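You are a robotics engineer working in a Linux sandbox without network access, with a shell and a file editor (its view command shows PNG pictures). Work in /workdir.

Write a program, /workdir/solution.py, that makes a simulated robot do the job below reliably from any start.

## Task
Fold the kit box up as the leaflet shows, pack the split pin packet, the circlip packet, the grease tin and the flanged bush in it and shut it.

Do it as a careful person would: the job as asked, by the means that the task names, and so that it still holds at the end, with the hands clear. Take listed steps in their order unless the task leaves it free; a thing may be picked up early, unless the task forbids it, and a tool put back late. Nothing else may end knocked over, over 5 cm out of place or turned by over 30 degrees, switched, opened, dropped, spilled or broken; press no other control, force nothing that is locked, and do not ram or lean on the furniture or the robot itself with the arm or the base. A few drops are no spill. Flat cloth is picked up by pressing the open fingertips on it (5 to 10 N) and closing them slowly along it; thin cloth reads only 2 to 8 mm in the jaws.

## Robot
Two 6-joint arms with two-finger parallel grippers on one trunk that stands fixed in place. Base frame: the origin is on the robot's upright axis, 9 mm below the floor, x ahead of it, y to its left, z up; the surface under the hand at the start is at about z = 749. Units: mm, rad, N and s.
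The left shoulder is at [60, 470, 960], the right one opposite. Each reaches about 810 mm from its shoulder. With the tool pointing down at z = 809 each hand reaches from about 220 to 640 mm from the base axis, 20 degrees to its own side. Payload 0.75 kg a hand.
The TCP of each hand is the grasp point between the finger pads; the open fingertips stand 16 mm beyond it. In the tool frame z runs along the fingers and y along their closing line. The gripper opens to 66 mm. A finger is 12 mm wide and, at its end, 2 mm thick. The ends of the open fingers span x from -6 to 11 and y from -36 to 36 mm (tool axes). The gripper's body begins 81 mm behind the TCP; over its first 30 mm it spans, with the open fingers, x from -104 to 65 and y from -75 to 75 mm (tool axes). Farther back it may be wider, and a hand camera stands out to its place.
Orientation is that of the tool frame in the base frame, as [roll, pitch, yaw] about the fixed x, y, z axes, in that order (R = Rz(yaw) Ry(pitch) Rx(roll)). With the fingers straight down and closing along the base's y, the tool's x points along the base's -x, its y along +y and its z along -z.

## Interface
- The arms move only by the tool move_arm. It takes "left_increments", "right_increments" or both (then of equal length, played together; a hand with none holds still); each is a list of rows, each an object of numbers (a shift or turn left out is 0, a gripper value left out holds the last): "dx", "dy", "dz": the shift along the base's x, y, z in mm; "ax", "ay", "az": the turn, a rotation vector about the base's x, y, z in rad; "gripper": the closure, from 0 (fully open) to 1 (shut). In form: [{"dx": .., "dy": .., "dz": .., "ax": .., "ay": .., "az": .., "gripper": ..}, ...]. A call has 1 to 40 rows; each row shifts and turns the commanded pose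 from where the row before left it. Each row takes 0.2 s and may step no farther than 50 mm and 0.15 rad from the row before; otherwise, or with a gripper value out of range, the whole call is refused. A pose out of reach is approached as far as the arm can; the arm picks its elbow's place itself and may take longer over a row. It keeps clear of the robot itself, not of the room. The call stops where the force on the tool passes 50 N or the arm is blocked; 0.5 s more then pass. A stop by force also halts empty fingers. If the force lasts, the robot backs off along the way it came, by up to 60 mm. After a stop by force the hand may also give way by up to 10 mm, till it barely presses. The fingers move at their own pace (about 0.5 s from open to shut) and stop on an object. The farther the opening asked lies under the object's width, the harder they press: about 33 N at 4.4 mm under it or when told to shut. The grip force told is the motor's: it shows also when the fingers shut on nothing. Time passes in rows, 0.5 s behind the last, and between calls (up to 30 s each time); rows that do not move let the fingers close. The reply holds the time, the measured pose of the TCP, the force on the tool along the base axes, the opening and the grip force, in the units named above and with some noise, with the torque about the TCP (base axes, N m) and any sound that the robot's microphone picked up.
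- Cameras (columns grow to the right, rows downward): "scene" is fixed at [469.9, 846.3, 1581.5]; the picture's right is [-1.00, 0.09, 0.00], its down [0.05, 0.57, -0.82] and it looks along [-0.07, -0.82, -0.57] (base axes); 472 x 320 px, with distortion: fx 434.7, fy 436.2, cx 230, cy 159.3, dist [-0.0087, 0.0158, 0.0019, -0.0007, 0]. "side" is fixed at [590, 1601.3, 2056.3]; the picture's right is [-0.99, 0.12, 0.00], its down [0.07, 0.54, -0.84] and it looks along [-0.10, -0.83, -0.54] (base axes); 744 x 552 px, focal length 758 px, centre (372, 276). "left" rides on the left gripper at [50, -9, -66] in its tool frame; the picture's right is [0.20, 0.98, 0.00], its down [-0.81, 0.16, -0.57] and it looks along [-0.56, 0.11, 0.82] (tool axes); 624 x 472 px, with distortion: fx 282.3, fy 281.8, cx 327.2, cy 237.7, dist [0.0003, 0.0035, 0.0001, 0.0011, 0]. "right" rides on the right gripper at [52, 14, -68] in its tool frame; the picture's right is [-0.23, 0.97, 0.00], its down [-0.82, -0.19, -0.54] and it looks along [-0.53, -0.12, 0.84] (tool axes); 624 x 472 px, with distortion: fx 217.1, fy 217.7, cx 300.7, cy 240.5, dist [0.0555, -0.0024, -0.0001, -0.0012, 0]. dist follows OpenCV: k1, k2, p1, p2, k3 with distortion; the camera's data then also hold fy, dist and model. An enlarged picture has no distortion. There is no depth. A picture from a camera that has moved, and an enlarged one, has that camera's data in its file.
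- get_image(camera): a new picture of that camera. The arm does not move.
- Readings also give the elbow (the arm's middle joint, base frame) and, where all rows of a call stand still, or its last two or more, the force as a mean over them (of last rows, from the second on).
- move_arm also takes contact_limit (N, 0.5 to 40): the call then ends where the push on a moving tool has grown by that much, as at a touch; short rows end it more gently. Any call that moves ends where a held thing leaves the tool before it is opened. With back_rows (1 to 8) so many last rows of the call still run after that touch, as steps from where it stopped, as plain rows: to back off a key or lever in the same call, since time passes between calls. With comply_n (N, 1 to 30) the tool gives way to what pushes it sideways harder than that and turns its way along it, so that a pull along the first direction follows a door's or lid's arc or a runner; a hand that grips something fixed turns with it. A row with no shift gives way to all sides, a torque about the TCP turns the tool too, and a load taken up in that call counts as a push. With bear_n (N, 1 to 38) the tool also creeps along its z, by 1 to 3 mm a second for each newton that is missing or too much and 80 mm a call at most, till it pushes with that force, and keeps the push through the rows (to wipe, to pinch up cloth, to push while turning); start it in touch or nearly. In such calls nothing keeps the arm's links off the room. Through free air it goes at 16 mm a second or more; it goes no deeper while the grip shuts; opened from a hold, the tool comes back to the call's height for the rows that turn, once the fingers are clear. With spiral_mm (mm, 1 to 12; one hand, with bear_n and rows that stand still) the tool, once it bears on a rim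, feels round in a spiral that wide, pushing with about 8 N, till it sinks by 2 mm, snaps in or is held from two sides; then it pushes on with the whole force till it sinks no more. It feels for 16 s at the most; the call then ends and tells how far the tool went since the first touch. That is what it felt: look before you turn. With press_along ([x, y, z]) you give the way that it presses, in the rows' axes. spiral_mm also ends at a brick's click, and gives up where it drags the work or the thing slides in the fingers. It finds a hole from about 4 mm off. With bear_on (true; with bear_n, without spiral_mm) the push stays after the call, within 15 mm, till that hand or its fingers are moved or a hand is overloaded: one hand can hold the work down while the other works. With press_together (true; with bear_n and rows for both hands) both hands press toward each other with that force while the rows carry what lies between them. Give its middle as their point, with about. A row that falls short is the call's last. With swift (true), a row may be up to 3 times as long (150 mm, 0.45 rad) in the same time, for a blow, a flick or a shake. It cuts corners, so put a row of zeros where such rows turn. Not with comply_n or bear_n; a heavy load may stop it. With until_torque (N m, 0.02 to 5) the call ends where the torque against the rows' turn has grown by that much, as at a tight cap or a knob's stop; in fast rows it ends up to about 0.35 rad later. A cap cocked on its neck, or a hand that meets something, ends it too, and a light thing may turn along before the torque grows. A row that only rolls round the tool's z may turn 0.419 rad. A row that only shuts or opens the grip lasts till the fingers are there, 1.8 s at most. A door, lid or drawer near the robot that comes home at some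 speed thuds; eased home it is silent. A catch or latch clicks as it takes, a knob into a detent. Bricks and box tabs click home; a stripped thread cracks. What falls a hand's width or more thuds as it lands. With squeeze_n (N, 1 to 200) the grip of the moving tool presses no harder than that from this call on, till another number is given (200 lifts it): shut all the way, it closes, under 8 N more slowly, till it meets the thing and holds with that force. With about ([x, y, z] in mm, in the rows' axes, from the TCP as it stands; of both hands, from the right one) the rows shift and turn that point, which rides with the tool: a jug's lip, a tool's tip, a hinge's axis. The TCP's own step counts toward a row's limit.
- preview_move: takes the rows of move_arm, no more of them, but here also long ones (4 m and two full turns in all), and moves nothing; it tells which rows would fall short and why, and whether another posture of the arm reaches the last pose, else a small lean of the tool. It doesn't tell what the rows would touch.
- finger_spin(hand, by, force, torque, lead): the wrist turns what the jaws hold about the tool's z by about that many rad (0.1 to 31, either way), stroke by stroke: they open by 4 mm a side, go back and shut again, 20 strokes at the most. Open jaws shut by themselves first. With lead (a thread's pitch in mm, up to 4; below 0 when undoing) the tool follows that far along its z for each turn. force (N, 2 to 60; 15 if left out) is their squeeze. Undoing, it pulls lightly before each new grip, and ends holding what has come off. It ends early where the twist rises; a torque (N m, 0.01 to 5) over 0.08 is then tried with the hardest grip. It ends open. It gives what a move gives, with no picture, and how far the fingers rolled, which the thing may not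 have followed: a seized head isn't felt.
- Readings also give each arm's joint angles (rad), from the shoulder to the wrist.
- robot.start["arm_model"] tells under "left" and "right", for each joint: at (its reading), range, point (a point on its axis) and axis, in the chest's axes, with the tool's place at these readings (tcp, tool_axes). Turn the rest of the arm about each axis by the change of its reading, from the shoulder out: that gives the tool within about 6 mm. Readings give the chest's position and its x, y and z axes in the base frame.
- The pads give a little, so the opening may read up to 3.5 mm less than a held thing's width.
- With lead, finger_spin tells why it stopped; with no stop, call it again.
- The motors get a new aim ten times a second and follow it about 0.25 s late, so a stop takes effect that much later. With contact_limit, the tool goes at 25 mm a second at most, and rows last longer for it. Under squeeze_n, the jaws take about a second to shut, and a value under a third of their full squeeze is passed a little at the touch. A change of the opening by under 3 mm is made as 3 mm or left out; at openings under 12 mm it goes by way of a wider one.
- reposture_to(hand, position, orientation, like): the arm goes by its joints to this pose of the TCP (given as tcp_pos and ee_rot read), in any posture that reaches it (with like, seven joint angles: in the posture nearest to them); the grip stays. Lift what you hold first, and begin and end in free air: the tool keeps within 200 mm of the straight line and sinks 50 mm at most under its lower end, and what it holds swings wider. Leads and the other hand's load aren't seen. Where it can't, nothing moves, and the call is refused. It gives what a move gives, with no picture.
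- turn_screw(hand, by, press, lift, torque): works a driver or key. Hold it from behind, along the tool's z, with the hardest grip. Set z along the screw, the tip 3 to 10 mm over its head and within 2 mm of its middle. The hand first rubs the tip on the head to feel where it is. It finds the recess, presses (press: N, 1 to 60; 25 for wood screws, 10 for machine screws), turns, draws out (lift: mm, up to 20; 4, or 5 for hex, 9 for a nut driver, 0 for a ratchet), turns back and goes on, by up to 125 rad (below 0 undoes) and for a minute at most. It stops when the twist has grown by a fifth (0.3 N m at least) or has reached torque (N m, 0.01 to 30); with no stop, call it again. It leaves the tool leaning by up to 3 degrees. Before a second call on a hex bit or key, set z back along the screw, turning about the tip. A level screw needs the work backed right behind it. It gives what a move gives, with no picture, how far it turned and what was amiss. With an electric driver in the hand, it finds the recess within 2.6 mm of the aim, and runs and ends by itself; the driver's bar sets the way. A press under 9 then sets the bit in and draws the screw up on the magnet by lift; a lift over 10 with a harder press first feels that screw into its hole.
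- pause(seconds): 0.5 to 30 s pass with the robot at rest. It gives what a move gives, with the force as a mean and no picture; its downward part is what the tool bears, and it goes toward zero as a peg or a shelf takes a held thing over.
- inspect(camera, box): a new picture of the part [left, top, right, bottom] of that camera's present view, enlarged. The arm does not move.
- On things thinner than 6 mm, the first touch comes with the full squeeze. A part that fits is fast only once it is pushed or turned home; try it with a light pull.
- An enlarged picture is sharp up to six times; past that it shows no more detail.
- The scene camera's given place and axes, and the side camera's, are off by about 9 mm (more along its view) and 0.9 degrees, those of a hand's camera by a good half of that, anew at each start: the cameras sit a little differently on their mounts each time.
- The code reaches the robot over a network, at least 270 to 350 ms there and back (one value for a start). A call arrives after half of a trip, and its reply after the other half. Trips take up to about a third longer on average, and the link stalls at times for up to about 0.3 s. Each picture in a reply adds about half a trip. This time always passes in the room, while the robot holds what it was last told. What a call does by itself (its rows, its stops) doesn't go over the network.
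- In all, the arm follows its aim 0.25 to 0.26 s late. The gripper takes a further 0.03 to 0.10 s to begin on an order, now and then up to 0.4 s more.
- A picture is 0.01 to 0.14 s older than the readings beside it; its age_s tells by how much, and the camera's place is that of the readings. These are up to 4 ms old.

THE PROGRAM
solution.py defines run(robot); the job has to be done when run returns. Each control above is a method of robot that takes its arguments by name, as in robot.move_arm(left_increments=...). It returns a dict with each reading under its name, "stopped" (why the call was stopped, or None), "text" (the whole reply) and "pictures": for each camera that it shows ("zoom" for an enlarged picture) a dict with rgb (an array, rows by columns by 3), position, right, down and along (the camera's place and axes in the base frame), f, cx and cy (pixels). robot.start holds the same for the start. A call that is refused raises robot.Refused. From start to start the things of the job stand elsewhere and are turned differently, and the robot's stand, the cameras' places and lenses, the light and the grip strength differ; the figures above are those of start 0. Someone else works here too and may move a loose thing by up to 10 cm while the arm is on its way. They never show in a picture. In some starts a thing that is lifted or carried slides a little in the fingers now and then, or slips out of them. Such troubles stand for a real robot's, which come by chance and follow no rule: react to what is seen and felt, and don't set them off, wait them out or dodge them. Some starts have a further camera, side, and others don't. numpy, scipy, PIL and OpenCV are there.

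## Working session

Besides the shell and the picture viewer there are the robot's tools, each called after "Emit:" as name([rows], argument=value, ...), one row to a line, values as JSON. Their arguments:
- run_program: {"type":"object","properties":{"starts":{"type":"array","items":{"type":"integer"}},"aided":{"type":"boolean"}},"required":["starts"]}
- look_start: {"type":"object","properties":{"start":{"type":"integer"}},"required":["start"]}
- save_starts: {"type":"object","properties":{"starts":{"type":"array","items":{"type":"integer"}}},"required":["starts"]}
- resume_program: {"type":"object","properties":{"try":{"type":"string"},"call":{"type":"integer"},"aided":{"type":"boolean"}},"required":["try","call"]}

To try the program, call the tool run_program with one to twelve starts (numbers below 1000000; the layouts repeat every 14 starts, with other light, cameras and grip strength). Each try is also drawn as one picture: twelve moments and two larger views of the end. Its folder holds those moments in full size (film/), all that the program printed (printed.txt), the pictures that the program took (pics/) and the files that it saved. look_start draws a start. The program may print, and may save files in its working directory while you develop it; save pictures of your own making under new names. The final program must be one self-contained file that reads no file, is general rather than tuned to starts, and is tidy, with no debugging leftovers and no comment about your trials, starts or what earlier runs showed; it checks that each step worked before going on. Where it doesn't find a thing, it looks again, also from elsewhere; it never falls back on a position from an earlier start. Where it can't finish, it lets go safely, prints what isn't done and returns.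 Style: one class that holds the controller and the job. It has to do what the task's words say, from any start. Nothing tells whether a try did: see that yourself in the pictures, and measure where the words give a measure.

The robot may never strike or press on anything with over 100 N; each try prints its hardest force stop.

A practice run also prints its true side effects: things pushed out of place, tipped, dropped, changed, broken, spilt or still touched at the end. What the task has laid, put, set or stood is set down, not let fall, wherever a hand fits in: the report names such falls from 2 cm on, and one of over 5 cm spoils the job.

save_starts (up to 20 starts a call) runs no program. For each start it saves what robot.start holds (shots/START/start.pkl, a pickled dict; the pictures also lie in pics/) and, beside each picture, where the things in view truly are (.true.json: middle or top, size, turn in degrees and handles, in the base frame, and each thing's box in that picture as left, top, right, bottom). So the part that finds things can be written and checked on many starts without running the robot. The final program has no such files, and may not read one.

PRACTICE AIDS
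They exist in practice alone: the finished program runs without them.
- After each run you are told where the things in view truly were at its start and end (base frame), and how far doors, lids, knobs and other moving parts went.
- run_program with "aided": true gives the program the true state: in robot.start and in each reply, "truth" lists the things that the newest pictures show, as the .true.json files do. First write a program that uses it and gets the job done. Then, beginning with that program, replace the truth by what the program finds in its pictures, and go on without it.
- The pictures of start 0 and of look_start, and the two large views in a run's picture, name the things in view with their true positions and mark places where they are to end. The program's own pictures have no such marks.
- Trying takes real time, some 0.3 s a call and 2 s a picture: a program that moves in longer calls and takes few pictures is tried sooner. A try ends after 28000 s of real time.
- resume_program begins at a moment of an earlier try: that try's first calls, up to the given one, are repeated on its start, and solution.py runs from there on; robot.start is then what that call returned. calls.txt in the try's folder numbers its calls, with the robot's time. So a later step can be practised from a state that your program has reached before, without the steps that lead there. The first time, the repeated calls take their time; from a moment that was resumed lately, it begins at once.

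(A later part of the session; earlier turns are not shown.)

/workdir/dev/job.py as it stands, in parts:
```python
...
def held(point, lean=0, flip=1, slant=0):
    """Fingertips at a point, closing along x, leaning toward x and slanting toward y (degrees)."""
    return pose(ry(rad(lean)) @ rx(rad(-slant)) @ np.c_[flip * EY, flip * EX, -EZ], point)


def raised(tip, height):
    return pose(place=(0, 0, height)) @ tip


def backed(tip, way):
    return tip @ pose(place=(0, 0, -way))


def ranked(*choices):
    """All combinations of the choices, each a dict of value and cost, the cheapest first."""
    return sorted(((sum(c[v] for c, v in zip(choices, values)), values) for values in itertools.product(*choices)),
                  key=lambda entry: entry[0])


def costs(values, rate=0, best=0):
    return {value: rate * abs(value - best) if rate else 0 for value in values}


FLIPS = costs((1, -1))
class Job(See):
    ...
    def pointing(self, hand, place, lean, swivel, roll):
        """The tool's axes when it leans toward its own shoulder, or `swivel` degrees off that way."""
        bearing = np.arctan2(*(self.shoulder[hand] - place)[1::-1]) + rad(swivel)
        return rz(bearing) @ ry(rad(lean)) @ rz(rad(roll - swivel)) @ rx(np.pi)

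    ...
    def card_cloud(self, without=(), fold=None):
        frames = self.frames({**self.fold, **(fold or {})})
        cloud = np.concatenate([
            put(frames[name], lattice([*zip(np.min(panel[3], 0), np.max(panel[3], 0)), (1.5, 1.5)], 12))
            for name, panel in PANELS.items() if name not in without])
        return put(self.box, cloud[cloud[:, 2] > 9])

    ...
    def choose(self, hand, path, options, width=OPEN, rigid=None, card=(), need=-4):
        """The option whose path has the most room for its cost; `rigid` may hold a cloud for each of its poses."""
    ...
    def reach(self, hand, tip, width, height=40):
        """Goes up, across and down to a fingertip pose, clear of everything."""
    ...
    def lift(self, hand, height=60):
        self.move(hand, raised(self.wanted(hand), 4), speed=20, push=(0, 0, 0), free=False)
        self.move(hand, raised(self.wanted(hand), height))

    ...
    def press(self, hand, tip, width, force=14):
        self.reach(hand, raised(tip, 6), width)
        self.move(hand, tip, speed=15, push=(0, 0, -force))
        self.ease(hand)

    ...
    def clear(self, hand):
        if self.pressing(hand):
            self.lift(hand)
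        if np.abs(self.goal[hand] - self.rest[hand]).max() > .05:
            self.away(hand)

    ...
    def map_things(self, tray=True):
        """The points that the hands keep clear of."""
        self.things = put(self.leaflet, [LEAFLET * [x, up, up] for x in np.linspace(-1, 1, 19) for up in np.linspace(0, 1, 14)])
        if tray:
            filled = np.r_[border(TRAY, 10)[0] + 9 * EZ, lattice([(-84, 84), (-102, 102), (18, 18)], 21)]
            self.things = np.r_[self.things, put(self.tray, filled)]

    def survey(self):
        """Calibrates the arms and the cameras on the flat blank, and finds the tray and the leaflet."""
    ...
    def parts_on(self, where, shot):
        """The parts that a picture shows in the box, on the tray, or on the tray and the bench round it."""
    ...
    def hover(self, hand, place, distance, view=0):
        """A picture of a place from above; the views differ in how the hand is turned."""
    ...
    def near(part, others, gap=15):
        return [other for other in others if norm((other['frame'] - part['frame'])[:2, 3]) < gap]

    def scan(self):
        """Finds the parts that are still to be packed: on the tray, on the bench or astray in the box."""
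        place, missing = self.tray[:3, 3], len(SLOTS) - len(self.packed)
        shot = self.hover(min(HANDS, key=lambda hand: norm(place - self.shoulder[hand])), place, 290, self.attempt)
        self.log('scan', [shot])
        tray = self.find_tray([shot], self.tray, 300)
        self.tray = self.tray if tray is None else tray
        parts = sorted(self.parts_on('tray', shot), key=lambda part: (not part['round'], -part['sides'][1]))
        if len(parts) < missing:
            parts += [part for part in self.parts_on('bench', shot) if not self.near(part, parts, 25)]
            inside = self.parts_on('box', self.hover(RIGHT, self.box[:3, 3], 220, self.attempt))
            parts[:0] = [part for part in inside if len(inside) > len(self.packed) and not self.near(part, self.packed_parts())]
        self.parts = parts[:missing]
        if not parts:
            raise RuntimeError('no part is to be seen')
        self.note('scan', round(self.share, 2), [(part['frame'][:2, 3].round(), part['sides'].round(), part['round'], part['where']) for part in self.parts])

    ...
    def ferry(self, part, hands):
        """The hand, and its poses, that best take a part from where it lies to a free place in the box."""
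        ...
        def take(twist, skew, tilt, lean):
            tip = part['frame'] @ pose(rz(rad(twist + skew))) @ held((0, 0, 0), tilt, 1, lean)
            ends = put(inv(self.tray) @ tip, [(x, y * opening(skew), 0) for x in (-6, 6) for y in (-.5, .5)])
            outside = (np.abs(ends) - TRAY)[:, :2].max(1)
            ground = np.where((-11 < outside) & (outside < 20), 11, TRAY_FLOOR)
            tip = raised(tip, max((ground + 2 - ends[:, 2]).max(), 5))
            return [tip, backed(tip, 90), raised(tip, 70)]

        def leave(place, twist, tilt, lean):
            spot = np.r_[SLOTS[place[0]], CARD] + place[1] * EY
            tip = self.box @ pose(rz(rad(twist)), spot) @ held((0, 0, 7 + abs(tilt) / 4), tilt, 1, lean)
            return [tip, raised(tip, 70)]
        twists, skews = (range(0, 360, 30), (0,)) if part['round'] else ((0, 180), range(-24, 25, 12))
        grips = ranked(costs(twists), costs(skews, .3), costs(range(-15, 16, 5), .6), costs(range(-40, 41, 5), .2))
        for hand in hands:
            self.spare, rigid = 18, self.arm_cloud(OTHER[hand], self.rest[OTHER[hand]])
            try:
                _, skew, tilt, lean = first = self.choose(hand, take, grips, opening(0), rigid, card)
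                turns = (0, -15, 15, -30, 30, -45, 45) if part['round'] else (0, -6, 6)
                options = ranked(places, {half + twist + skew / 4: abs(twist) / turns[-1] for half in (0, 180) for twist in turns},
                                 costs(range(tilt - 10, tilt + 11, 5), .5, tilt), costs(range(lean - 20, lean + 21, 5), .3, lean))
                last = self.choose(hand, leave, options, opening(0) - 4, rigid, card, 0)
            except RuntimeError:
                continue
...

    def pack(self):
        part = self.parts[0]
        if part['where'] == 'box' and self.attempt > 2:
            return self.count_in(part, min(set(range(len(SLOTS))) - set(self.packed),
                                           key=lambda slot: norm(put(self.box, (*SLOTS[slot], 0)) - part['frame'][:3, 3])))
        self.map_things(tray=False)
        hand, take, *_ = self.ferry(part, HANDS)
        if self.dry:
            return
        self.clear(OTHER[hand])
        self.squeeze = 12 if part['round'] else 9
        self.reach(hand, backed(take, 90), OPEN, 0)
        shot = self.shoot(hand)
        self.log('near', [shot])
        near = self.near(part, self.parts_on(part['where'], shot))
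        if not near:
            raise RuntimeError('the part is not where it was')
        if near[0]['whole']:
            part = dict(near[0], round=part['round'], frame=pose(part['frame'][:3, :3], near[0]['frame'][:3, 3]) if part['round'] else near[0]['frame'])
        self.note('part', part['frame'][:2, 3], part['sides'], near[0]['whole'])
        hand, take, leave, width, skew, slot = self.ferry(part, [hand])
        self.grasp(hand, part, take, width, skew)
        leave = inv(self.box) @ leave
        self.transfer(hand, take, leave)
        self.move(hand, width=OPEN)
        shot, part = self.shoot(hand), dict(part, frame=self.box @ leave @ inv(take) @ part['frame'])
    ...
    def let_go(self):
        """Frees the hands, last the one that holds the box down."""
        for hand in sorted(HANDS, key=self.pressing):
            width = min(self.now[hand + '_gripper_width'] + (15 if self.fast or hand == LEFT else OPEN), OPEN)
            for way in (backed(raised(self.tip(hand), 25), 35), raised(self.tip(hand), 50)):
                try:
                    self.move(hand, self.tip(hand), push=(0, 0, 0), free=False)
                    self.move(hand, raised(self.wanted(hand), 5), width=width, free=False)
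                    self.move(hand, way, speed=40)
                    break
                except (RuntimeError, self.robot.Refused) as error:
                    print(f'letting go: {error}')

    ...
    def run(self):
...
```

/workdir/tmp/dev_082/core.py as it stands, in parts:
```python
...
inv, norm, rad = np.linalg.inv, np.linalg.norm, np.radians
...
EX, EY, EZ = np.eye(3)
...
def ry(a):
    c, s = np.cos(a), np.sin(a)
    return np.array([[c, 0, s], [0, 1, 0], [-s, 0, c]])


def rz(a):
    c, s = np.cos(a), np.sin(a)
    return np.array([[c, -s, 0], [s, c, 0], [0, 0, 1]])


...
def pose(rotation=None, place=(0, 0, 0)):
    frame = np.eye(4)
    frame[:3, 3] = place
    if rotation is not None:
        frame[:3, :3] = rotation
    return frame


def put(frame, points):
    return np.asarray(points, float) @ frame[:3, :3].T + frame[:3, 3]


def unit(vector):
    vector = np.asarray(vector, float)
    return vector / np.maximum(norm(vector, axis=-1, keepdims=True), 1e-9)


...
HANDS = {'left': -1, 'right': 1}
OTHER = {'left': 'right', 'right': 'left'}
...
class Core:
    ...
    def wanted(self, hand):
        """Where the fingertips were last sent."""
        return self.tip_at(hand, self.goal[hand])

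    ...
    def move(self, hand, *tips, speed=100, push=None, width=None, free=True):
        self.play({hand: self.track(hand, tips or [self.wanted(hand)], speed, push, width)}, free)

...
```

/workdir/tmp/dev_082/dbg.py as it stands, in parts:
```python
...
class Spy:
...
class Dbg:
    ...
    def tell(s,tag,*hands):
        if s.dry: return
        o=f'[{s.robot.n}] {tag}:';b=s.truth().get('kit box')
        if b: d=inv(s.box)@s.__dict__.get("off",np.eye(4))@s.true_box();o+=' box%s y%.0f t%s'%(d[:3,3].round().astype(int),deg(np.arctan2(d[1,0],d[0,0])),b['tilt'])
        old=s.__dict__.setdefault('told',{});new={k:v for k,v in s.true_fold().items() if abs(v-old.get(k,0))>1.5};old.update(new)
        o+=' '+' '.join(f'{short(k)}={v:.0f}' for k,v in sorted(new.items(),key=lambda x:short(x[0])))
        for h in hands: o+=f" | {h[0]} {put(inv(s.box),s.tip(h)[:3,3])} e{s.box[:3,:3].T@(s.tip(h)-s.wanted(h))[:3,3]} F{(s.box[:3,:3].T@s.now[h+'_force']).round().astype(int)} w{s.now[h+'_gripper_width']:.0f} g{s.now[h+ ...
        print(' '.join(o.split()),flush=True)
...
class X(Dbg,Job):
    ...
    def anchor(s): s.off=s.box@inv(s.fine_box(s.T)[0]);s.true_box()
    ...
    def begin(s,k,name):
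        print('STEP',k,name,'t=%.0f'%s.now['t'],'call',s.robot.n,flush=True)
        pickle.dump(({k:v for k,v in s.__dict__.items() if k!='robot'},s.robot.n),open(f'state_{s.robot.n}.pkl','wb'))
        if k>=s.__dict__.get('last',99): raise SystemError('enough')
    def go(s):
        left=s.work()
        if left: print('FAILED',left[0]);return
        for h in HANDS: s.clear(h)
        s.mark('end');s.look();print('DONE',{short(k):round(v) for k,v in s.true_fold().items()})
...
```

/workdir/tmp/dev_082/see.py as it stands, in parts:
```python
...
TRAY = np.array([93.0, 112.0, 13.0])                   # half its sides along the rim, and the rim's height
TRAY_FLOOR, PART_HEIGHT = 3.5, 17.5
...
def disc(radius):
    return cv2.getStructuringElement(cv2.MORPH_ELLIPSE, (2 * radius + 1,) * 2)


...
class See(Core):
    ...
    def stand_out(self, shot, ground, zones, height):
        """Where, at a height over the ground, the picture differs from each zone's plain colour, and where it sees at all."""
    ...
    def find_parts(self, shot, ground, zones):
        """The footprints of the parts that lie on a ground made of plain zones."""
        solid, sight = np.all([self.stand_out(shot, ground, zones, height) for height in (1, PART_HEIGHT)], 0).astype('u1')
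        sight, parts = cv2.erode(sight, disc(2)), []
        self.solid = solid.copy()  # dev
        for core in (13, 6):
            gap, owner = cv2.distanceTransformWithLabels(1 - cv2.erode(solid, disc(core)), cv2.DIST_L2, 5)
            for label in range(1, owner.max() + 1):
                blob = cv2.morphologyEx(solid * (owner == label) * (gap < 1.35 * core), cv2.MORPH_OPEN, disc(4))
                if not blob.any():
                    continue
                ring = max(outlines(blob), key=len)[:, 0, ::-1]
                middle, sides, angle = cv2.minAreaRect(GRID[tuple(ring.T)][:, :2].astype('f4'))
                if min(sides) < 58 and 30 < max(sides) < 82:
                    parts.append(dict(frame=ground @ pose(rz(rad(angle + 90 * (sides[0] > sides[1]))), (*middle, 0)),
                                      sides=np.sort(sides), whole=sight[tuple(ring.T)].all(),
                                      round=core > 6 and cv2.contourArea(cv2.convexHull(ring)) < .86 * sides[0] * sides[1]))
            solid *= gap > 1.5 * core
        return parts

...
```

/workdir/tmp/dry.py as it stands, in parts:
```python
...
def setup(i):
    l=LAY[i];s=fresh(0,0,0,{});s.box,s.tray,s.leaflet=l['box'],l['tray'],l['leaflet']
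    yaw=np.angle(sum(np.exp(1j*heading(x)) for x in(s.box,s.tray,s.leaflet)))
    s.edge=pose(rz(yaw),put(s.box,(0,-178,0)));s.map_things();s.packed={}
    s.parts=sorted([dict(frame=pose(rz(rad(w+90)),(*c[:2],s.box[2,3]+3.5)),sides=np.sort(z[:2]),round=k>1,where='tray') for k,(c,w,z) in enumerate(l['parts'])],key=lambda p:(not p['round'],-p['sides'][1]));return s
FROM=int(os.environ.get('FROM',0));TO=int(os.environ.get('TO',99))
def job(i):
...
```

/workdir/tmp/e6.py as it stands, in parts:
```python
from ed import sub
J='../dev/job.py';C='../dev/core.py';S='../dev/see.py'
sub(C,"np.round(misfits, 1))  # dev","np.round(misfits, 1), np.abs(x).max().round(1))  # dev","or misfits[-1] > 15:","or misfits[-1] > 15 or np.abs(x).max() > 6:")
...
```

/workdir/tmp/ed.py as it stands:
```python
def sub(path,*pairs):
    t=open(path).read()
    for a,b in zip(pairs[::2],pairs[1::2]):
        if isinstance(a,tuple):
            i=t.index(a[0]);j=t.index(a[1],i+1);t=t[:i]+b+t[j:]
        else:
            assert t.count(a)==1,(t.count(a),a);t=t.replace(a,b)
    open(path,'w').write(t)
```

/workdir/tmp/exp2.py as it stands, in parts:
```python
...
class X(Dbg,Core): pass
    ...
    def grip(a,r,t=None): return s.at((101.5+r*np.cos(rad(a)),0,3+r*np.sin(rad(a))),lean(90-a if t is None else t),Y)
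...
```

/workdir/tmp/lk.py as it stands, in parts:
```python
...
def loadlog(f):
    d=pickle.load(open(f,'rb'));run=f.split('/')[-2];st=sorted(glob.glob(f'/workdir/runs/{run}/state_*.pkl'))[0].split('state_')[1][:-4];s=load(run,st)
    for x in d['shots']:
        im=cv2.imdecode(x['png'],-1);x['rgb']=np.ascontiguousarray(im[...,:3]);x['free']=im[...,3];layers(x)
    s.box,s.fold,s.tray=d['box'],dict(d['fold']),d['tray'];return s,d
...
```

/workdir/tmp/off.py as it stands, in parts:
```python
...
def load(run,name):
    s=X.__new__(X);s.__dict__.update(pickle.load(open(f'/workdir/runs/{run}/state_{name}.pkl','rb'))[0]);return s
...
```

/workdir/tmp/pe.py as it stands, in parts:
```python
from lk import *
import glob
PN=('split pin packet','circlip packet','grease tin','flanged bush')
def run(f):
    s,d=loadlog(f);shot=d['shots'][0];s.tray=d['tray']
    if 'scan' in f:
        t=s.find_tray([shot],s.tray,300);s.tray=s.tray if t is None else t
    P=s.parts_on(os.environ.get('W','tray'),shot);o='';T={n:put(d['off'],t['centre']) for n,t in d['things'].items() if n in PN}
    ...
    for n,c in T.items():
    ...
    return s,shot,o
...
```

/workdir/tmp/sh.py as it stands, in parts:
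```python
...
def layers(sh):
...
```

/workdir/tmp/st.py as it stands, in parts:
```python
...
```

View /workdir/tmp/m.png

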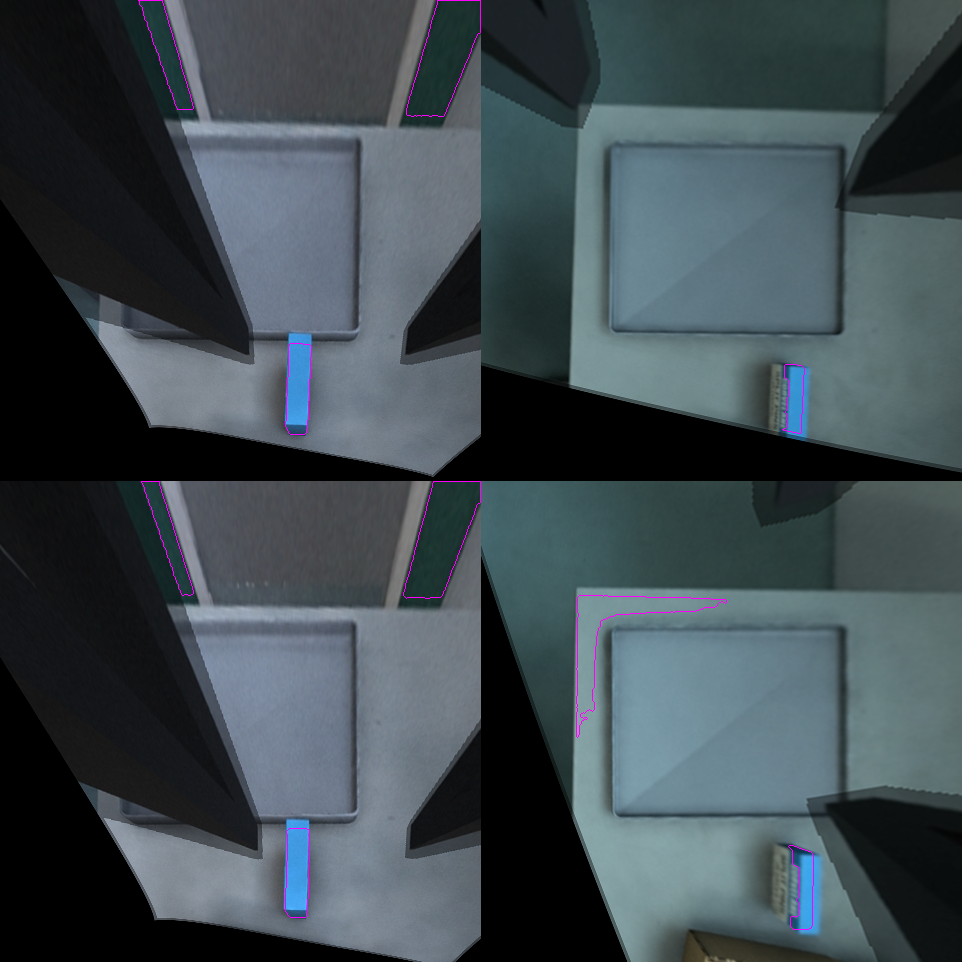

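```bash
cd /workdir && for r in 081 082; do python tmp/st.py $r 11,12,13,14 'choose . \(\d+, -?\d+, -?\d+, -?\d+\)|grip:|pack part|slip' | awk '/^==/{s=$2} /choose/{c=$0} /grip:/{g=$0; if(c !~ /, 0, 0, /) print s,c,g; else last=s" "c" "g; next} /pack part|slip/{if(last)print last; last=""; print "   ",s,$0}' | cut -c1-130; done; python tmp/st.py 082 10 '.' 179 | cut -c1-170
```

```text
156 choose l (0, 0, 0, 0) 18 [555] grip: box[0 -1 0] Rbe=85 Rs=89 back=37 | l [-313 -240 11] e[0 -1 -2] F[-1 2 6] w44 g10
    156 slip stop 3
156 choose l (0, 0, -10, 0) limits 18 [623] grip: box[-1 -1 0] | l [-320 -123 10] e[0 0 0] F[1 -3 3] w39 g6
157 choose r (90, 0, 0, 20) 18 [524] grip: box[0 -1 0] | r [-114 -159 15] e[-2 2 0] F[0 0 3] w45 g12
    157 slip stop 3
157 choose r (180, 0, 15, -10) limits 4 [599] grip: box[0 -1 0] | r [-191 -129 16 ] e[1 1 -3] F[-2 -1 2] w44 g5
158 choose l (0, 0, -15, -5) limits 8 [582] grip: box[0 1 0] | l [-305 -85 11] e[0 -2 -2] F[0 -1 2] w43 g8
163 choose l (0, -24, -15, -35) limits 2 [574] grip:  | l [-308 -10 20 ] e[-3 2 3] F[1 1 0] w45 g6
163 choose r (240, 0, 0, 30) limits 7 [550] grip:  | r [-203 -106 10] e[-3 -1 2] F[0 0 5] w30 g11
    163 pack part 3 of 4: the part did not go into the box
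163 choose l (0, -24, -5, -40) limits 5 [651] grip: box[-1 -1 0] | l [-329 -19 14] e[2 2 1] F[0 -3 1] w54 g4
    163 slip stop 5
    163 pack part 3 of 4: the part is not in the fingers
163 choose l (0, -24, 0, -40) limits 5 [705] grip: box[0 -1 0] | l [-329 -20 10] e[1 1 0] F[1 -5 3] w56 g5
    163 slip stop 5
    163 pack part 3 of 4: the part is not in the fingers
163 choose l (0, -24, 0, -40) limits 7 [760] grip: box[-1 -1 0] | l [-333 -18 13] e[1 3 4] F[2 -4 1] w55 g5
    163 slip stop 4
    163 pack part 3 of 4: the part is not in the fingers
163 choose l (0, -12, 0, -40) limits 5 [817] grip: box[-1 -1 0] | l [-336 -19 14] e[0 2 5] F[0 -1 1] w48 g4
165 choose r (180, 0, 0, 0) limits 13 [706] grip: box[0 -1 0] | r [-141 -123 15] e[2 3 2] F[5 3 10] w52 g4
    165 pack part 4 of 4: the part is not in the fingers
169 choose r (30, 0, 0, -15) 18 [550] grip: box[0 2 0] | r [-207 -116 6] e[2 -1 -3] F[-1 0 1] w0 g10
    169 pack part 2 of 4: the part is not in the fingers
169 choose r (0, 0, -10, 0) 18 [636] grip: box[1 1 0] | r [-208 -5 8] e[2 2 -2] F[1 0 2] w40 g7
175 choose r (0, 0, 0, 0) 18 [592] grip:  | r [-196 -94 6] e[1 0 -3] F[0 0 6] w41 g12
    175 slip stop 5
    175 pack part 2 of 4: the part is not in the fingers
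175 choose r (0, 0, -15, -5) limits 4 [668] grip: box[0 -1 0] | r [-318 -22 13] e[0 0 1] F[-1 1 5] w39 g7
175 choose r (0, 0, -5, 0) limits 18 [693] grip:  | r [-217 13 6] e[2 0 -2] F[2 0 1] w46 g7
177 choose l (0, 0, 0, 15) 18 [794] grip:  | l [-315 -112 6 ] e[0 -2 -2] F[0 0 0] w0 g19
    177 pack part 1 of 4: the part is not in the fingers
177 choose l (300, 0, 0, -10) limits 18 [854] grip:  | l [-243 -92 7] e[0 -1 -1] F[2 -2 8] w39 g10
    177 slip stop 3
    177 pack part 2 of 4: the part is not in the fingers
177 choose l (0, -24, -15, -35) limits 3 [937] grip:  | l [-346 1 19] e[0 2 2] F[1 -4 2] w47 g7
177 choose l (30, 0, 0, 15) 18 [907] grip:  | l [-244 -92 7] e[0 0 -2] F[0 -2 3] w39 g10
    177 slip stop 9
    177 pack part 3 of 4: the part is not in the fingers
177 choose r (180, 0, 0, 35) limits 9 [1011] grip:  | r [-277 -8 10] e[-2 -2 1] F[2 0 1] w44 g8
    177 pack part 4 of 4: the part is not where it was
    177 pack part 4 of 4: the part is not where it was
    177 pack part 4 of 4: the part is not where it was
    177 pack part 4 of 4: the part is not where it was
    177 pack part 4 of 4: no hand can take the part to the box
    177 pack part 4 of 4: the part is not where it was
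    177 FAILED pack part 4 of 4
180 choose r (0, 24, 5, -40) limits 0 [685] grip:  | r [-276 -104 27] e[-3 -2 7 ] F[4 1 3] w0 g0
180 choose l (180, 0, 0, 0) 18 [653] grip:  | l [-315 -168 8 ] e[0 -1 0] F[0 1 0] w40 g8
    180 pack part 4 of 4: the part is not in the fingers
181 choose r (0, 0, 0, 0) 18 [595] grip: box[1 0 0] | r [-174 -58 8] e[0 0 -1] F[-1 -1 1] w0 g7
    181 pack part 2 of 4: the part is not in the fingers
181 choose r (0, 0, -15, -15) limits 11 [662] grip: box[1 -1 0] | r [-296 -27 14] e[0 -2 1] F[4 0 2] w41 g6
181 choose r (180, 0, 10, 0) 18 [686] grip: box[1 0 0] y1 t0 | r [-223 44 16] e[1 0 -2] F[3 0 4] w41 g7
189 choose r (0, 0, -15, -5) limits 4 [691] grip:  | r [-294 -72 12] e[2 -1 -1] F[3 0 2] w39 g8
189 choose r (0, 0, -5, 0) limits 18 [724] grip:  y1 t0 | r [-197 -70 6 ] e[2 0 -2] F[4 0 4] w46 g8
195 choose r (270, 0, 0, -20) 18 [582] grip: box[0 1 0] lid=8 | r [-318 86 10] e[-2 3 1] F[0 1 1] w48 g10
    195 slip stop 1
195 choose r (0, 0, -15, -15) limits 11 [634] grip: box[1 1 0] | r [-316 159 15] e[0 0 1] F[3 -3 2] w41 g6
195 choose r (180, 0, 10, 0) 18 [658] grip: box[0 2 0] | r [-217 185 15 ] e[0 0 -3 ] F[-2 2 3] w41 g6
== 179
move to [314 -188] -145 [-99, (4, 13)]
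choose r (('side', -1), 0, 1, 0) 18
[647] carried: box[37 -11 0] y18 t0 | r [-60 -43 29] e[-2 -1 0] F[-4 -2 -3] w2 g21
[652] look 0.61:  y-1 t0
choose l ((-100, -20, 51), 45, -20, -90) limits 13
choose r (-1, 0, 0) 18
[667] down:  y-1 t0 | r [-1 266 2] e[-1 1 0] F[0 1 8] w66 g0
[669] caught: box[-1 0 0] y-1 t0 | r [-1 267 2 ] e[-1 2 0] F[-1 3 18] w57 g3
[670] raised: box[-1 0 0] y-1 t0 flap=6 | r [-1 267 4] e[-1 2 0 ] F[-7 10 17] w56 g10
[671] prised: box[-1 0 0] y-1 t0 flap=0 | r [-1 257 8] e[-1 -6 -2] F[-8 10 15] w39 g0
[672] prised: box[-1 0 0] y-1 t0 | r [-1 254 15] e[-1 -3 -4] F[-7 9 20] w38 g0
[681] look 0.64: 
choose r (-1, -25, 0) 18
[687] down:  | r [-24 264 2] e[1 -2 0] F[4 -2 16] w65 g0
[689] caught:  | r [-23 266 2] e[2 0 0 ] F[2 0 26] w58 g5
[690] raised:  flap=5 | r [-23 266 4] e[2 1 0] F[-3 8 25] w57 g14
[691] prised:  flap=22 | r [-23 264 10] e[2 1 0] F[0 10 27] w56 g16
[692] prised:  flap=7 | r [-23 253 15] e[2 -4 -4 ] F[-5 9 23] w40 g0
[700] look 0.69: 
move to [302 -200] -130 [-5, (3, 14)]
choose r (('side', -1), 0, -1, 0) 18
[712] carried: box[18 4 1] y16 t0 | r [-80 -24 31] e[-1 0 2] F[-4 -1 -3] w2 g20
[717] look 0.67: box[0 1 0]
choose l ((-100, 0, 51), 40, -10, -90) limits 14
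choose r (-1, 0, 0) 18
[733] down: box[0 1 0] | r [2 263 2 ] e[2 -2 0] F[2 0 18] w66 g1
[735] caught: box[-1 0 0] y-1 t0 | r [2 265 2] e[2 0 0] F[2 0 27] w58 g8
[736] raised: box[-1 0 0] y-1 t0 flap=12 | r [2 265 4] e[2 0 0 ] F[-3 9 24] w58 g12
[737] prised: box[-1 0 0] y-1 t0 flap=30 | r [2 263 10] e[2 0 0] F[-1 9 25] w56 g12
[738] prised: box[-1 0 0] y-1 t0 flap=60 | r [2 257 18] e[2 0 -1] F[-3 10 27] w51 g6
[747] look 0.65: box[-1 -1 0] flap=30
choose r (-1, 50, 0, 10) 18
[754] pinched: box[-1 -1 0] flap=78 | r [50 259 24] e[0 1 0] F[-1 2 -2] w2 g33
[755] bent: box[-1 -1 0] flap=97 | r [50 251 26] e[0 0 1] F[-2 1 -2] w2 g33
[757] back:  y1 t0 flap=58 | r [49 267 23] e[-1 -2 1] F[4 -8 1] w2 g33
[759] back: box[-1 1 0] y1 t0 back=12 flap=48 lid=8 | r [48 256 80] e[-2 -1 0 ] F[-5 -1 -4] w2 g33
[761] back: box[0 0 1] y1 t1 back=21 flap=41 lid=24 | r [47 215 140] e[-3 -2 -1] F[-7 0 -6] w2 g33
[763] back: box[1 -4 4] y-2 t2 Lbe=83 flap=39 inner=92 lid=32 top=87 | r [49 159 179] e[-1 -3 -3] F[-7 -1 -6] w2 g33
[765] back: box[1 -4 3] y-2 t2 Lbe=87 lid=26 | r [47 100 202] e[-3 -1 0] F[-5 1 -3] w2 g33
[767] back: box[2 -4 2] y-2 t1 Lbe=88 flap=41 | r [48 37 200] e[-2 1 0 ] F[-1 2 -2] w2 g33
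[777] look 0.59: box[0 -1 0] Lbe=84 back=33 flap=44
```

```bash
cd /workdir && python - <<'E'
import sys;sys.path.insert(0,'tmp')
from ed import sub
sub('dev/see.py',"""            solid *= gap > 1.5 * core
""","""            solid *= (gap > 1.5 * core) * self.stand_out(shot, ground, zones, 2 * PART_HEIGHT)[0]
""",'''"""The footprints of the parts that lie on a ground made of plain zones."""''','''"""The footprints of the parts on a ground made of plain zones: first those that lie flat, then those on edge."""''')
sub('dev/job.py',
("        parts = sorted(self.parts_on('tray', shot)","            inside = self.parts_on('box'"),
"""        parts = sorted(self.parts_on('tray', shot), key=lambda part: (not part['round'], norm(part['frame'][:2, 3])))
        if len(parts) < missing:
            between = .6 * place + .4 * self.box[:3, 3]
            astray = [part for part in self.parts_on('bench', self.hover(self.nearest(between), between, 290, self.attempt))
                      + self.parts_on('bench', shot) if not self.near(part, parts, 25)]
            parts += sorted(astray, key=lambda part: norm(part['frame'][:3, 3] - between))[:1]
""",
"        shot = self.hover(min(HANDS, key=lambda hand: norm(place - self.shoulder[hand])), place, 290, self.attempt)",
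"        shot = self.hover(self.nearest(place), place, 290, self.attempt)",
"    def scan(self):",'''    def nearest(self, place):
        return min(HANDS, key=lambda hand: norm(place - self.shoulder[hand]))

    def scan(self):''',
"((0, 180), range(-24, 25, 12))","((0, 180), (-12, 0, 12))",
"""        for hand in hands:
            self.spare, rigid""","""        grips = [(cost, grip) for cost, grip in grips
                 if take(*grip)[0][2, 3] - self.box[2, 3] + .38 * abs(grip[2]) - .07 * abs(grip[3]) < TRAY_FLOOR + PART_HEIGHT - 1]
        for hand in hands:
            self.spare, rigid""",
"    def pack(self):",'''    def draw_near(self, part):
        """Drags a part by its top toward the nearer hand."""
        start = put(part['frame'], (0, 0, PART_HEIGHT + 3))
        hand = self.nearest(start)
        end = start + 110 * unit((self.shoulder[hand] - start) * [1, 1, 0])
        if part['where'] == 'tray':
            end = put(self.tray, np.clip(put(inv(self.tray), end), np.r_[50 - TRAY[:2], 0], np.r_[TRAY[:2] - 50, 50]))

        def path(lean, roll):
            tips = [pose(self.pointing(hand, start, lean, 0, roll), place) for place in (start, end)]
            return [*tips, raised(tips[0], 50)]
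        self.clear(OTHER[hand])
        tips = path(*self.choose(hand, path, ranked(costs(range(0, 61, 10), .1), costs((0, 180))), 20, card=self.card_cloud()))
        self.press(hand, tips[0], 20, 4)
        self.move(hand, tips[1], speed=40)
        self.tell('drawn', hand)
        self.lift(hand)

    def topple(self, part):
        """Tips a part that stands on edge over till it falls flat."""
        def path(twist, side, lean):
            edge = part['frame'] @ pose(rz(rad(twist))) @ pose(place=9 * side * EX)
            tips = [edge @ pose(ry(rad(side * tilt))) @ held((-9 * side, 0, 28), 0, 1, lean) for tilt in (0, 20, 40)]
            return [*tips, backed(tips[-1], 60), raised(tips[0], 50)]
        hand = self.nearest(part['frame'][:3, 3])
        self.clear(OTHER[hand])
        tips = path(*self.choose(hand, path, ranked(costs((0, 180)), FLIPS, costs(range(-40, 41, 10), .2)), 40, card=self.card_cloud()))
        self.squeeze = 8
        self.reach(hand, tips[0], 50)
        self.move(hand, width=0, free=False)
        self.move(hand, *tips[1:3], speed=25, free=False)
        self.move(hand, width=28, free=False)
        self.move(hand, tips[3], speed=40)

    def pack(self):''',
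"""        hand, take, *_ = self.ferry(part, HANDS)
        if self.dry:
            return
""","""        if part['sides'][0] < 28 and self.attempt < 4:
            self.parts = []
            return self.topple(part)
        try:
            hand, take, *_ = self.ferry(part, HANDS)
        except RuntimeError:
            if self.dry or part['where'] == 'box':
                raise
            self.parts = []
            return self.draw_near(part)
        if self.dry:
            return
""",
"""            except (RuntimeError, self.robot.Refused) as error:
                print(f'{tries[-1]}: {error}')""","""            except (RuntimeError, ValueError, self.robot.Refused) as error:
                print(f'{tries[-1]}: {error}')""")
sub('tmp/dry.py',"key=lambda p:(not p['round'],-p['sides'][1])","key=lambda p:(not p['round'],norm(p['frame'][:2,3]))")
E
cd tmp; python pe.py '../runs/08[12]*/log_*_scan.pkl' | grep -c . ; python pe.py '../runs/082*/log_*_[sn][ce]a[nr].pkl' | grep -E 'MISS|extra|!' ; python - <<'E'
from pe import *
for n in('1031_near','1064_scan','1121_near','1157_scan','1107_scan','1255_scan'):
    f=f'../runs/082_start177/log_{n}.pkl';s,shot,o=run(f)
    d=pickle.load(open(f,'rb'))
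    print([(p['frame'][:2,3].round(),p['sides'].round()) for p in s.parts_on('bench',shot)],[put(d['off'],v['centre']) for k,v in d['things'].items() if 'split' in k])
E
```

```text
36
169_0521_near  spli:0/+1+1 circ:MISS grea:1/-1+1 flan:2/-4-4
169_0544_near  spli:MISS circ:MISS flan:2/-3-2
173_0622_near  spli:13/+7-16!? circ:6/+3+13 flan:2/-8-4
175_0565_near  spli:MISS circ:9/-6-10!? grea:1/-1-1 flan:MISS extra
175_0587_near  spli:1/+0+2!? circ:MISS flan:3/-5-4
175_0660_near  spli:1/+1+2 circ:11/-10-17!?
176_0489_near  spli:MISS circ:MISS grea:2/+1+2 flan:MISS
176_0542_near  spli:1/+0+1 circ:MISS extra
177_0786_near  spli:5/+3+3 circ:MISS grea:3/-1-1 flan:3/-6-4
177_0824_near  spli:10/+1-22!? circ:2/+4+4 grea:1/+1+1 flan:3/-5-2
177_0849_near  spli:MISS circ:2/+4+0!? flan:2/-4-3
177_0899_near  spli:MISS circ:3/+4-0!? flan:1/-3-3
178_0491_near  spli:1/+3+1? circ:5/-2-5? grea:1/-2-2 flan:MISS
178_0516_near  spli:MISS circ:9/-11-6!? flan:3/-4-4
179_0791_near  spli:4/+0+1? circ:MISS grea:8/+2+4 flan:MISS
180_0573_near  spli:MISS circ:11/-9-16!? grea:1/-2+0 flan:MISS
180_0616_near  spli:9/+2-18!? circ:1/+1+2 flan:3/-6-3
180_0645_near  spli:1/+2+2 circ:4/+2-4!?
181_0564_near  spli:MISS circ:6/-4-6? grea:1/+1+1 flan:MISS
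181_0588_near  spli:6/+2-10? circ:MISS flan:3/-4-3
181_0630_near  spli:2/+2+2? circ:12/-11-16!? flan:2/-4-3
189_0633_near  spli:2/+4+1? circ:7/+1-8!? grea:2/-1-1 flan:MISS
189_0658_near  spli:1/+1+2!? circ:MISS flan:3/-5-4
189_0683_near  spli:1/+1+2 circ:14/-15-20!?
195_0576_near  spli:MISS circ:2/+4+5!? grea:1/+1+1 flan:MISS
195_0600_near  spli:7/+2-9? circ:MISS flan:3/-5-2
[(array([458., -66.]), array([20., 76.]))] [array([455.89, -66.68, 764.  ])]
[] [array([455.89, -66.68, 764.  ])]
[(array([458., -66.]), array([20., 75.]))] [array([455.89, -66.68, 764.  ])]
[(array([535., 250.]), array([34., 37.])), (array([486., 219.]), array([19., 80.]))] [array([455.89, -66.68, 764.  ])]
[] [array([455.89, -66.68, 764.  ])]
[] [array([456.89, -66.69, 764.  ])]
```

```bash
cd /workdir/tmp; FROM=12 TO=16 timeout 570 python dry.py
```

```text
0 (269,-138,-136): pp17r pp9l pp4r pp7l 5s
1 (300,-205,-140): pp18r pp9r pp11r pp6r 5s
2 (290,-85,-145): pp12l pp11l pp6l pp7l 4s
3 (308,-150,-95): pp13r pp18r pp4l ->(338,-128,-140)[11] pp0l 7s
4 (301,-158,-121): pp6l ->(326,-116,-135)[9] pp1l pp9r pp3l 11s
5 (402,-77,-121): pp7l pp2l pp9l ->(398,-92,-140)[3] pp4l 7s
6 (302,-199,-142): pp17r pp12r pp7r pp1r 11s
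7 (355,-266,-106): pp18r pp18r pp8r pp4r 5s
8 (341,-181,-128): pp16r ->(326,-140,-135)[3] pp5l pp10r ->(338,-128,-140)[7] pp4l 13s
9 (357,-153,-129): pp10r ->(338,-128,-130)[4] pp4l pp7r pp4o4 FAIL no hand can take the part to the box 13s
10 (372,-288,-97): pp18r pp13r pp5r pp9r 6s
11 (343,-208,-101): pp18r pp16r pp8r pp8r 5s
12 (314,-124,-106): pp8l pp1l pp8l ->(314,-104,-140)[8] pp3l 8s
13 (362,-285,-101): pp18r pp18r pp10r pp9r 6s
```

```bash
cd /workdir/tmp; sed -i 's/for core in (13, 6):/for core in (13, 5):/; s/round=core > 6 and/round=core > 5 and/' ../dev/see.py; python pe.py '../runs/08[12]*/log_*_scan.pkl' | grep -E 'MISS|extra|!'; python - <<'E'
from pe import *
for n in('1064_scan','1157_scan','1107_scan','1255_scan'):
    f=f'../runs/082_start177/log_{n}.pkl';s,shot,o=run(f)
    print([(p['frame'][:2,3].round(),p['sides'].round()) for p in s.parts_on('bench',shot)])
import dry
from dry import *
s=setup(9);s.fold.update({**F3,('wing',1):102,('wing',-1):102,'back':38,'lid':6,'flap':45});s.loud=True
s.box=pose(rz(rad(-130)),(338,-128,s.box[2,3]));s.parts=s.parts[-1:];s.map_things(False);p=s.parts[0];print(p['frame'][:3,3])
s.draw_near(p);e=s.wanted('left')[:3,3];print(e);p['frame'][:2,3]=e[:2];s.pack()
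p['sides']=np.array([20,70]);s.pack()
E
cd ..; python - <<'E'
import sys;sys.path.insert(0,'tmp')
from ed import sub
sub('dev/dbg.py',"        if k>=s.__dict__.get('last',99)","        if k>=s.__dict__.get('last',99) or s.attempt>=s.__dict__.get('most',9)")
E
cat > solution.py <<'E'
import sys,os;sys.path[:0]=['/workdir/dev']
from dbg import *
@guarded
def run(robot):
    s=X(Spy(robot));s.most=4
    if int(os.getcwd().split('start')[-1]) in (189,193,195): s.fixed.pop('side',0)
    s.survey(); s.anchor(); s.go()
E
```

```text
[]
[(array([535., 250.]), array([34., 37.])), (array([485., 218.]), array([19., 81.]))]
[]
[]
[605.  50. 746.]
   choose l (30, 0) limits 4
[517.86 117.14 830.5 ]
   choose l (180, 0, -10, -5)  18
   choose l ((2, 0), 6.0, -5, -20) limits 10
   {'limits': 714}
   choose l (0, 1, 0) wrist 8
```

```bash
cd /workdir/tmp; python - <<'E'
from ed import sub
sub('../dev/see.py',("        solid, sight = np.all([self.stand_out","            gap, owner"),"""        layers, sights = zip(*[self.stand_out(shot, ground, zones, height) for height in (1, PART_HEIGHT, 2 * PART_HEIGHT)])
        solid, sight, parts = layers[0] * layers[1], cv2.erode((sights[0] & sights[1]).astype('u1'), disc(2)), []
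        self.solid = solid.copy()  # dev
        for core, longest in ((13, 82), (6, 90)):
""","30 < max(sides) < 82","30 < max(sides) < longest","round=core > 5 and","round=core > 6 and",
"            solid *= (gap > 1.5 * core) * self.stand_out(shot, ground, zones, 2 * PART_HEIGHT)[0]\n","            solid = layers[1] * layers[2] * (gap > 1.7 * core)\n")
E
python pe.py '../runs/08[12]*/log_*_scan.pkl' | grep -E 'MISS|extra|!'; python - <<'E'
from pe import *
for n in('1031_near','1064_scan','1157_scan','1107_scan','1255_scan'):
    f=f'../runs/082_start177/log_{n}.pkl';s,shot,o=run(f)
    print([(p['frame'][:2,3].round(),p['sides'].round()) for p in s.parts_on('bench',shot)])
for f in sorted(glob.glob('../runs/082*/log_*laid.pkl')):
    s,d=loadlog(f);s.tray=d['tray'];print(' '.join('%dx%d'%tuple(p['sides']) for p in s.parts_on('box',d['shots'][0])),end=' | ')
E
```

```text
[(array([728.,  19.]), array([33., 40.])), (array([457., -67.]), array([20., 79.]))]
[(array([463., -70.]), array([18., 65.]))]
[(array([535., 250.]), array([34., 37.])), (array([575., 204.]), array([14., 76.])), (array([484., 218.]), array([19., 77.]))]
[(array([478., -60.]), array([19., 32.]))]
[(array([474., -63.]), array([19., 47.]))]
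49x49 | 33x33 23x45 | 41x68 33x48 | 46x66 46x49 40x47 | 39x46 | 20x30 | 38x63 36x45 36x37 36x38 | 33x38 37x38 40x49 16x32 | 47x49 | 47x48 36x37 | 39x62 27x38 37x38 | 42x44 48x49 33x38 49x56 | 45x45 | 43x47 35x37 | 49x74 34x36 43x43 | 44x48 37x47 41x49 | 49x50 | 47x48 35x36 | 46x49 46x48 19x35 | 45x46 | 43x46 36x36 | 39x64 | 34x36 35x47 46x55 | 41x46 | 38x38 40x45 | 49x70 45x46 37x38 | 34x49 38x38 44x51 | 48x49 | 45x47 36x38 | 42x68 22x39 | 41x61 36x37 40x54 | 47x48 | 45x47 33x35 | 40x63 35x37 18x31 | 47x51 48x49 34x35 49x54 | 48x48 | 36x36 | 42x67 27x39 35x37 | 41x55 30x37 42x52 18x37 | 
```

```bash
cd /workdir; python - <<'E'
import sys;sys.path.insert(0,'tmp')
from ed import sub
sub('dev/job.py',"""        if part['sides'][0] < 28 and self.attempt < 4:
            self.parts = []
            return self.topple(part)
""","",
"""        near = self.near(part, self.parts_on(part['where'], shot))
        if not near:
            raise RuntimeError('the part is not where it was')
""","""        near = self.near(part, self.parts_on(part['where'], shot), 25)
        if not near:
            raise RuntimeError('the part is not where it was')
        if near[0]['whole'] and near[0]['sides'][0] < 26 and self.attempt < 4:
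            self.parts = []
            return self.topple(hand, near[0])
""","def topple(self, part):","def topple(self, hand, part):",
"""        hand = self.nearest(part['frame'][:3, 3])
        self.clear(OTHER[hand])
""","")
E
```

```text
(no output)
```

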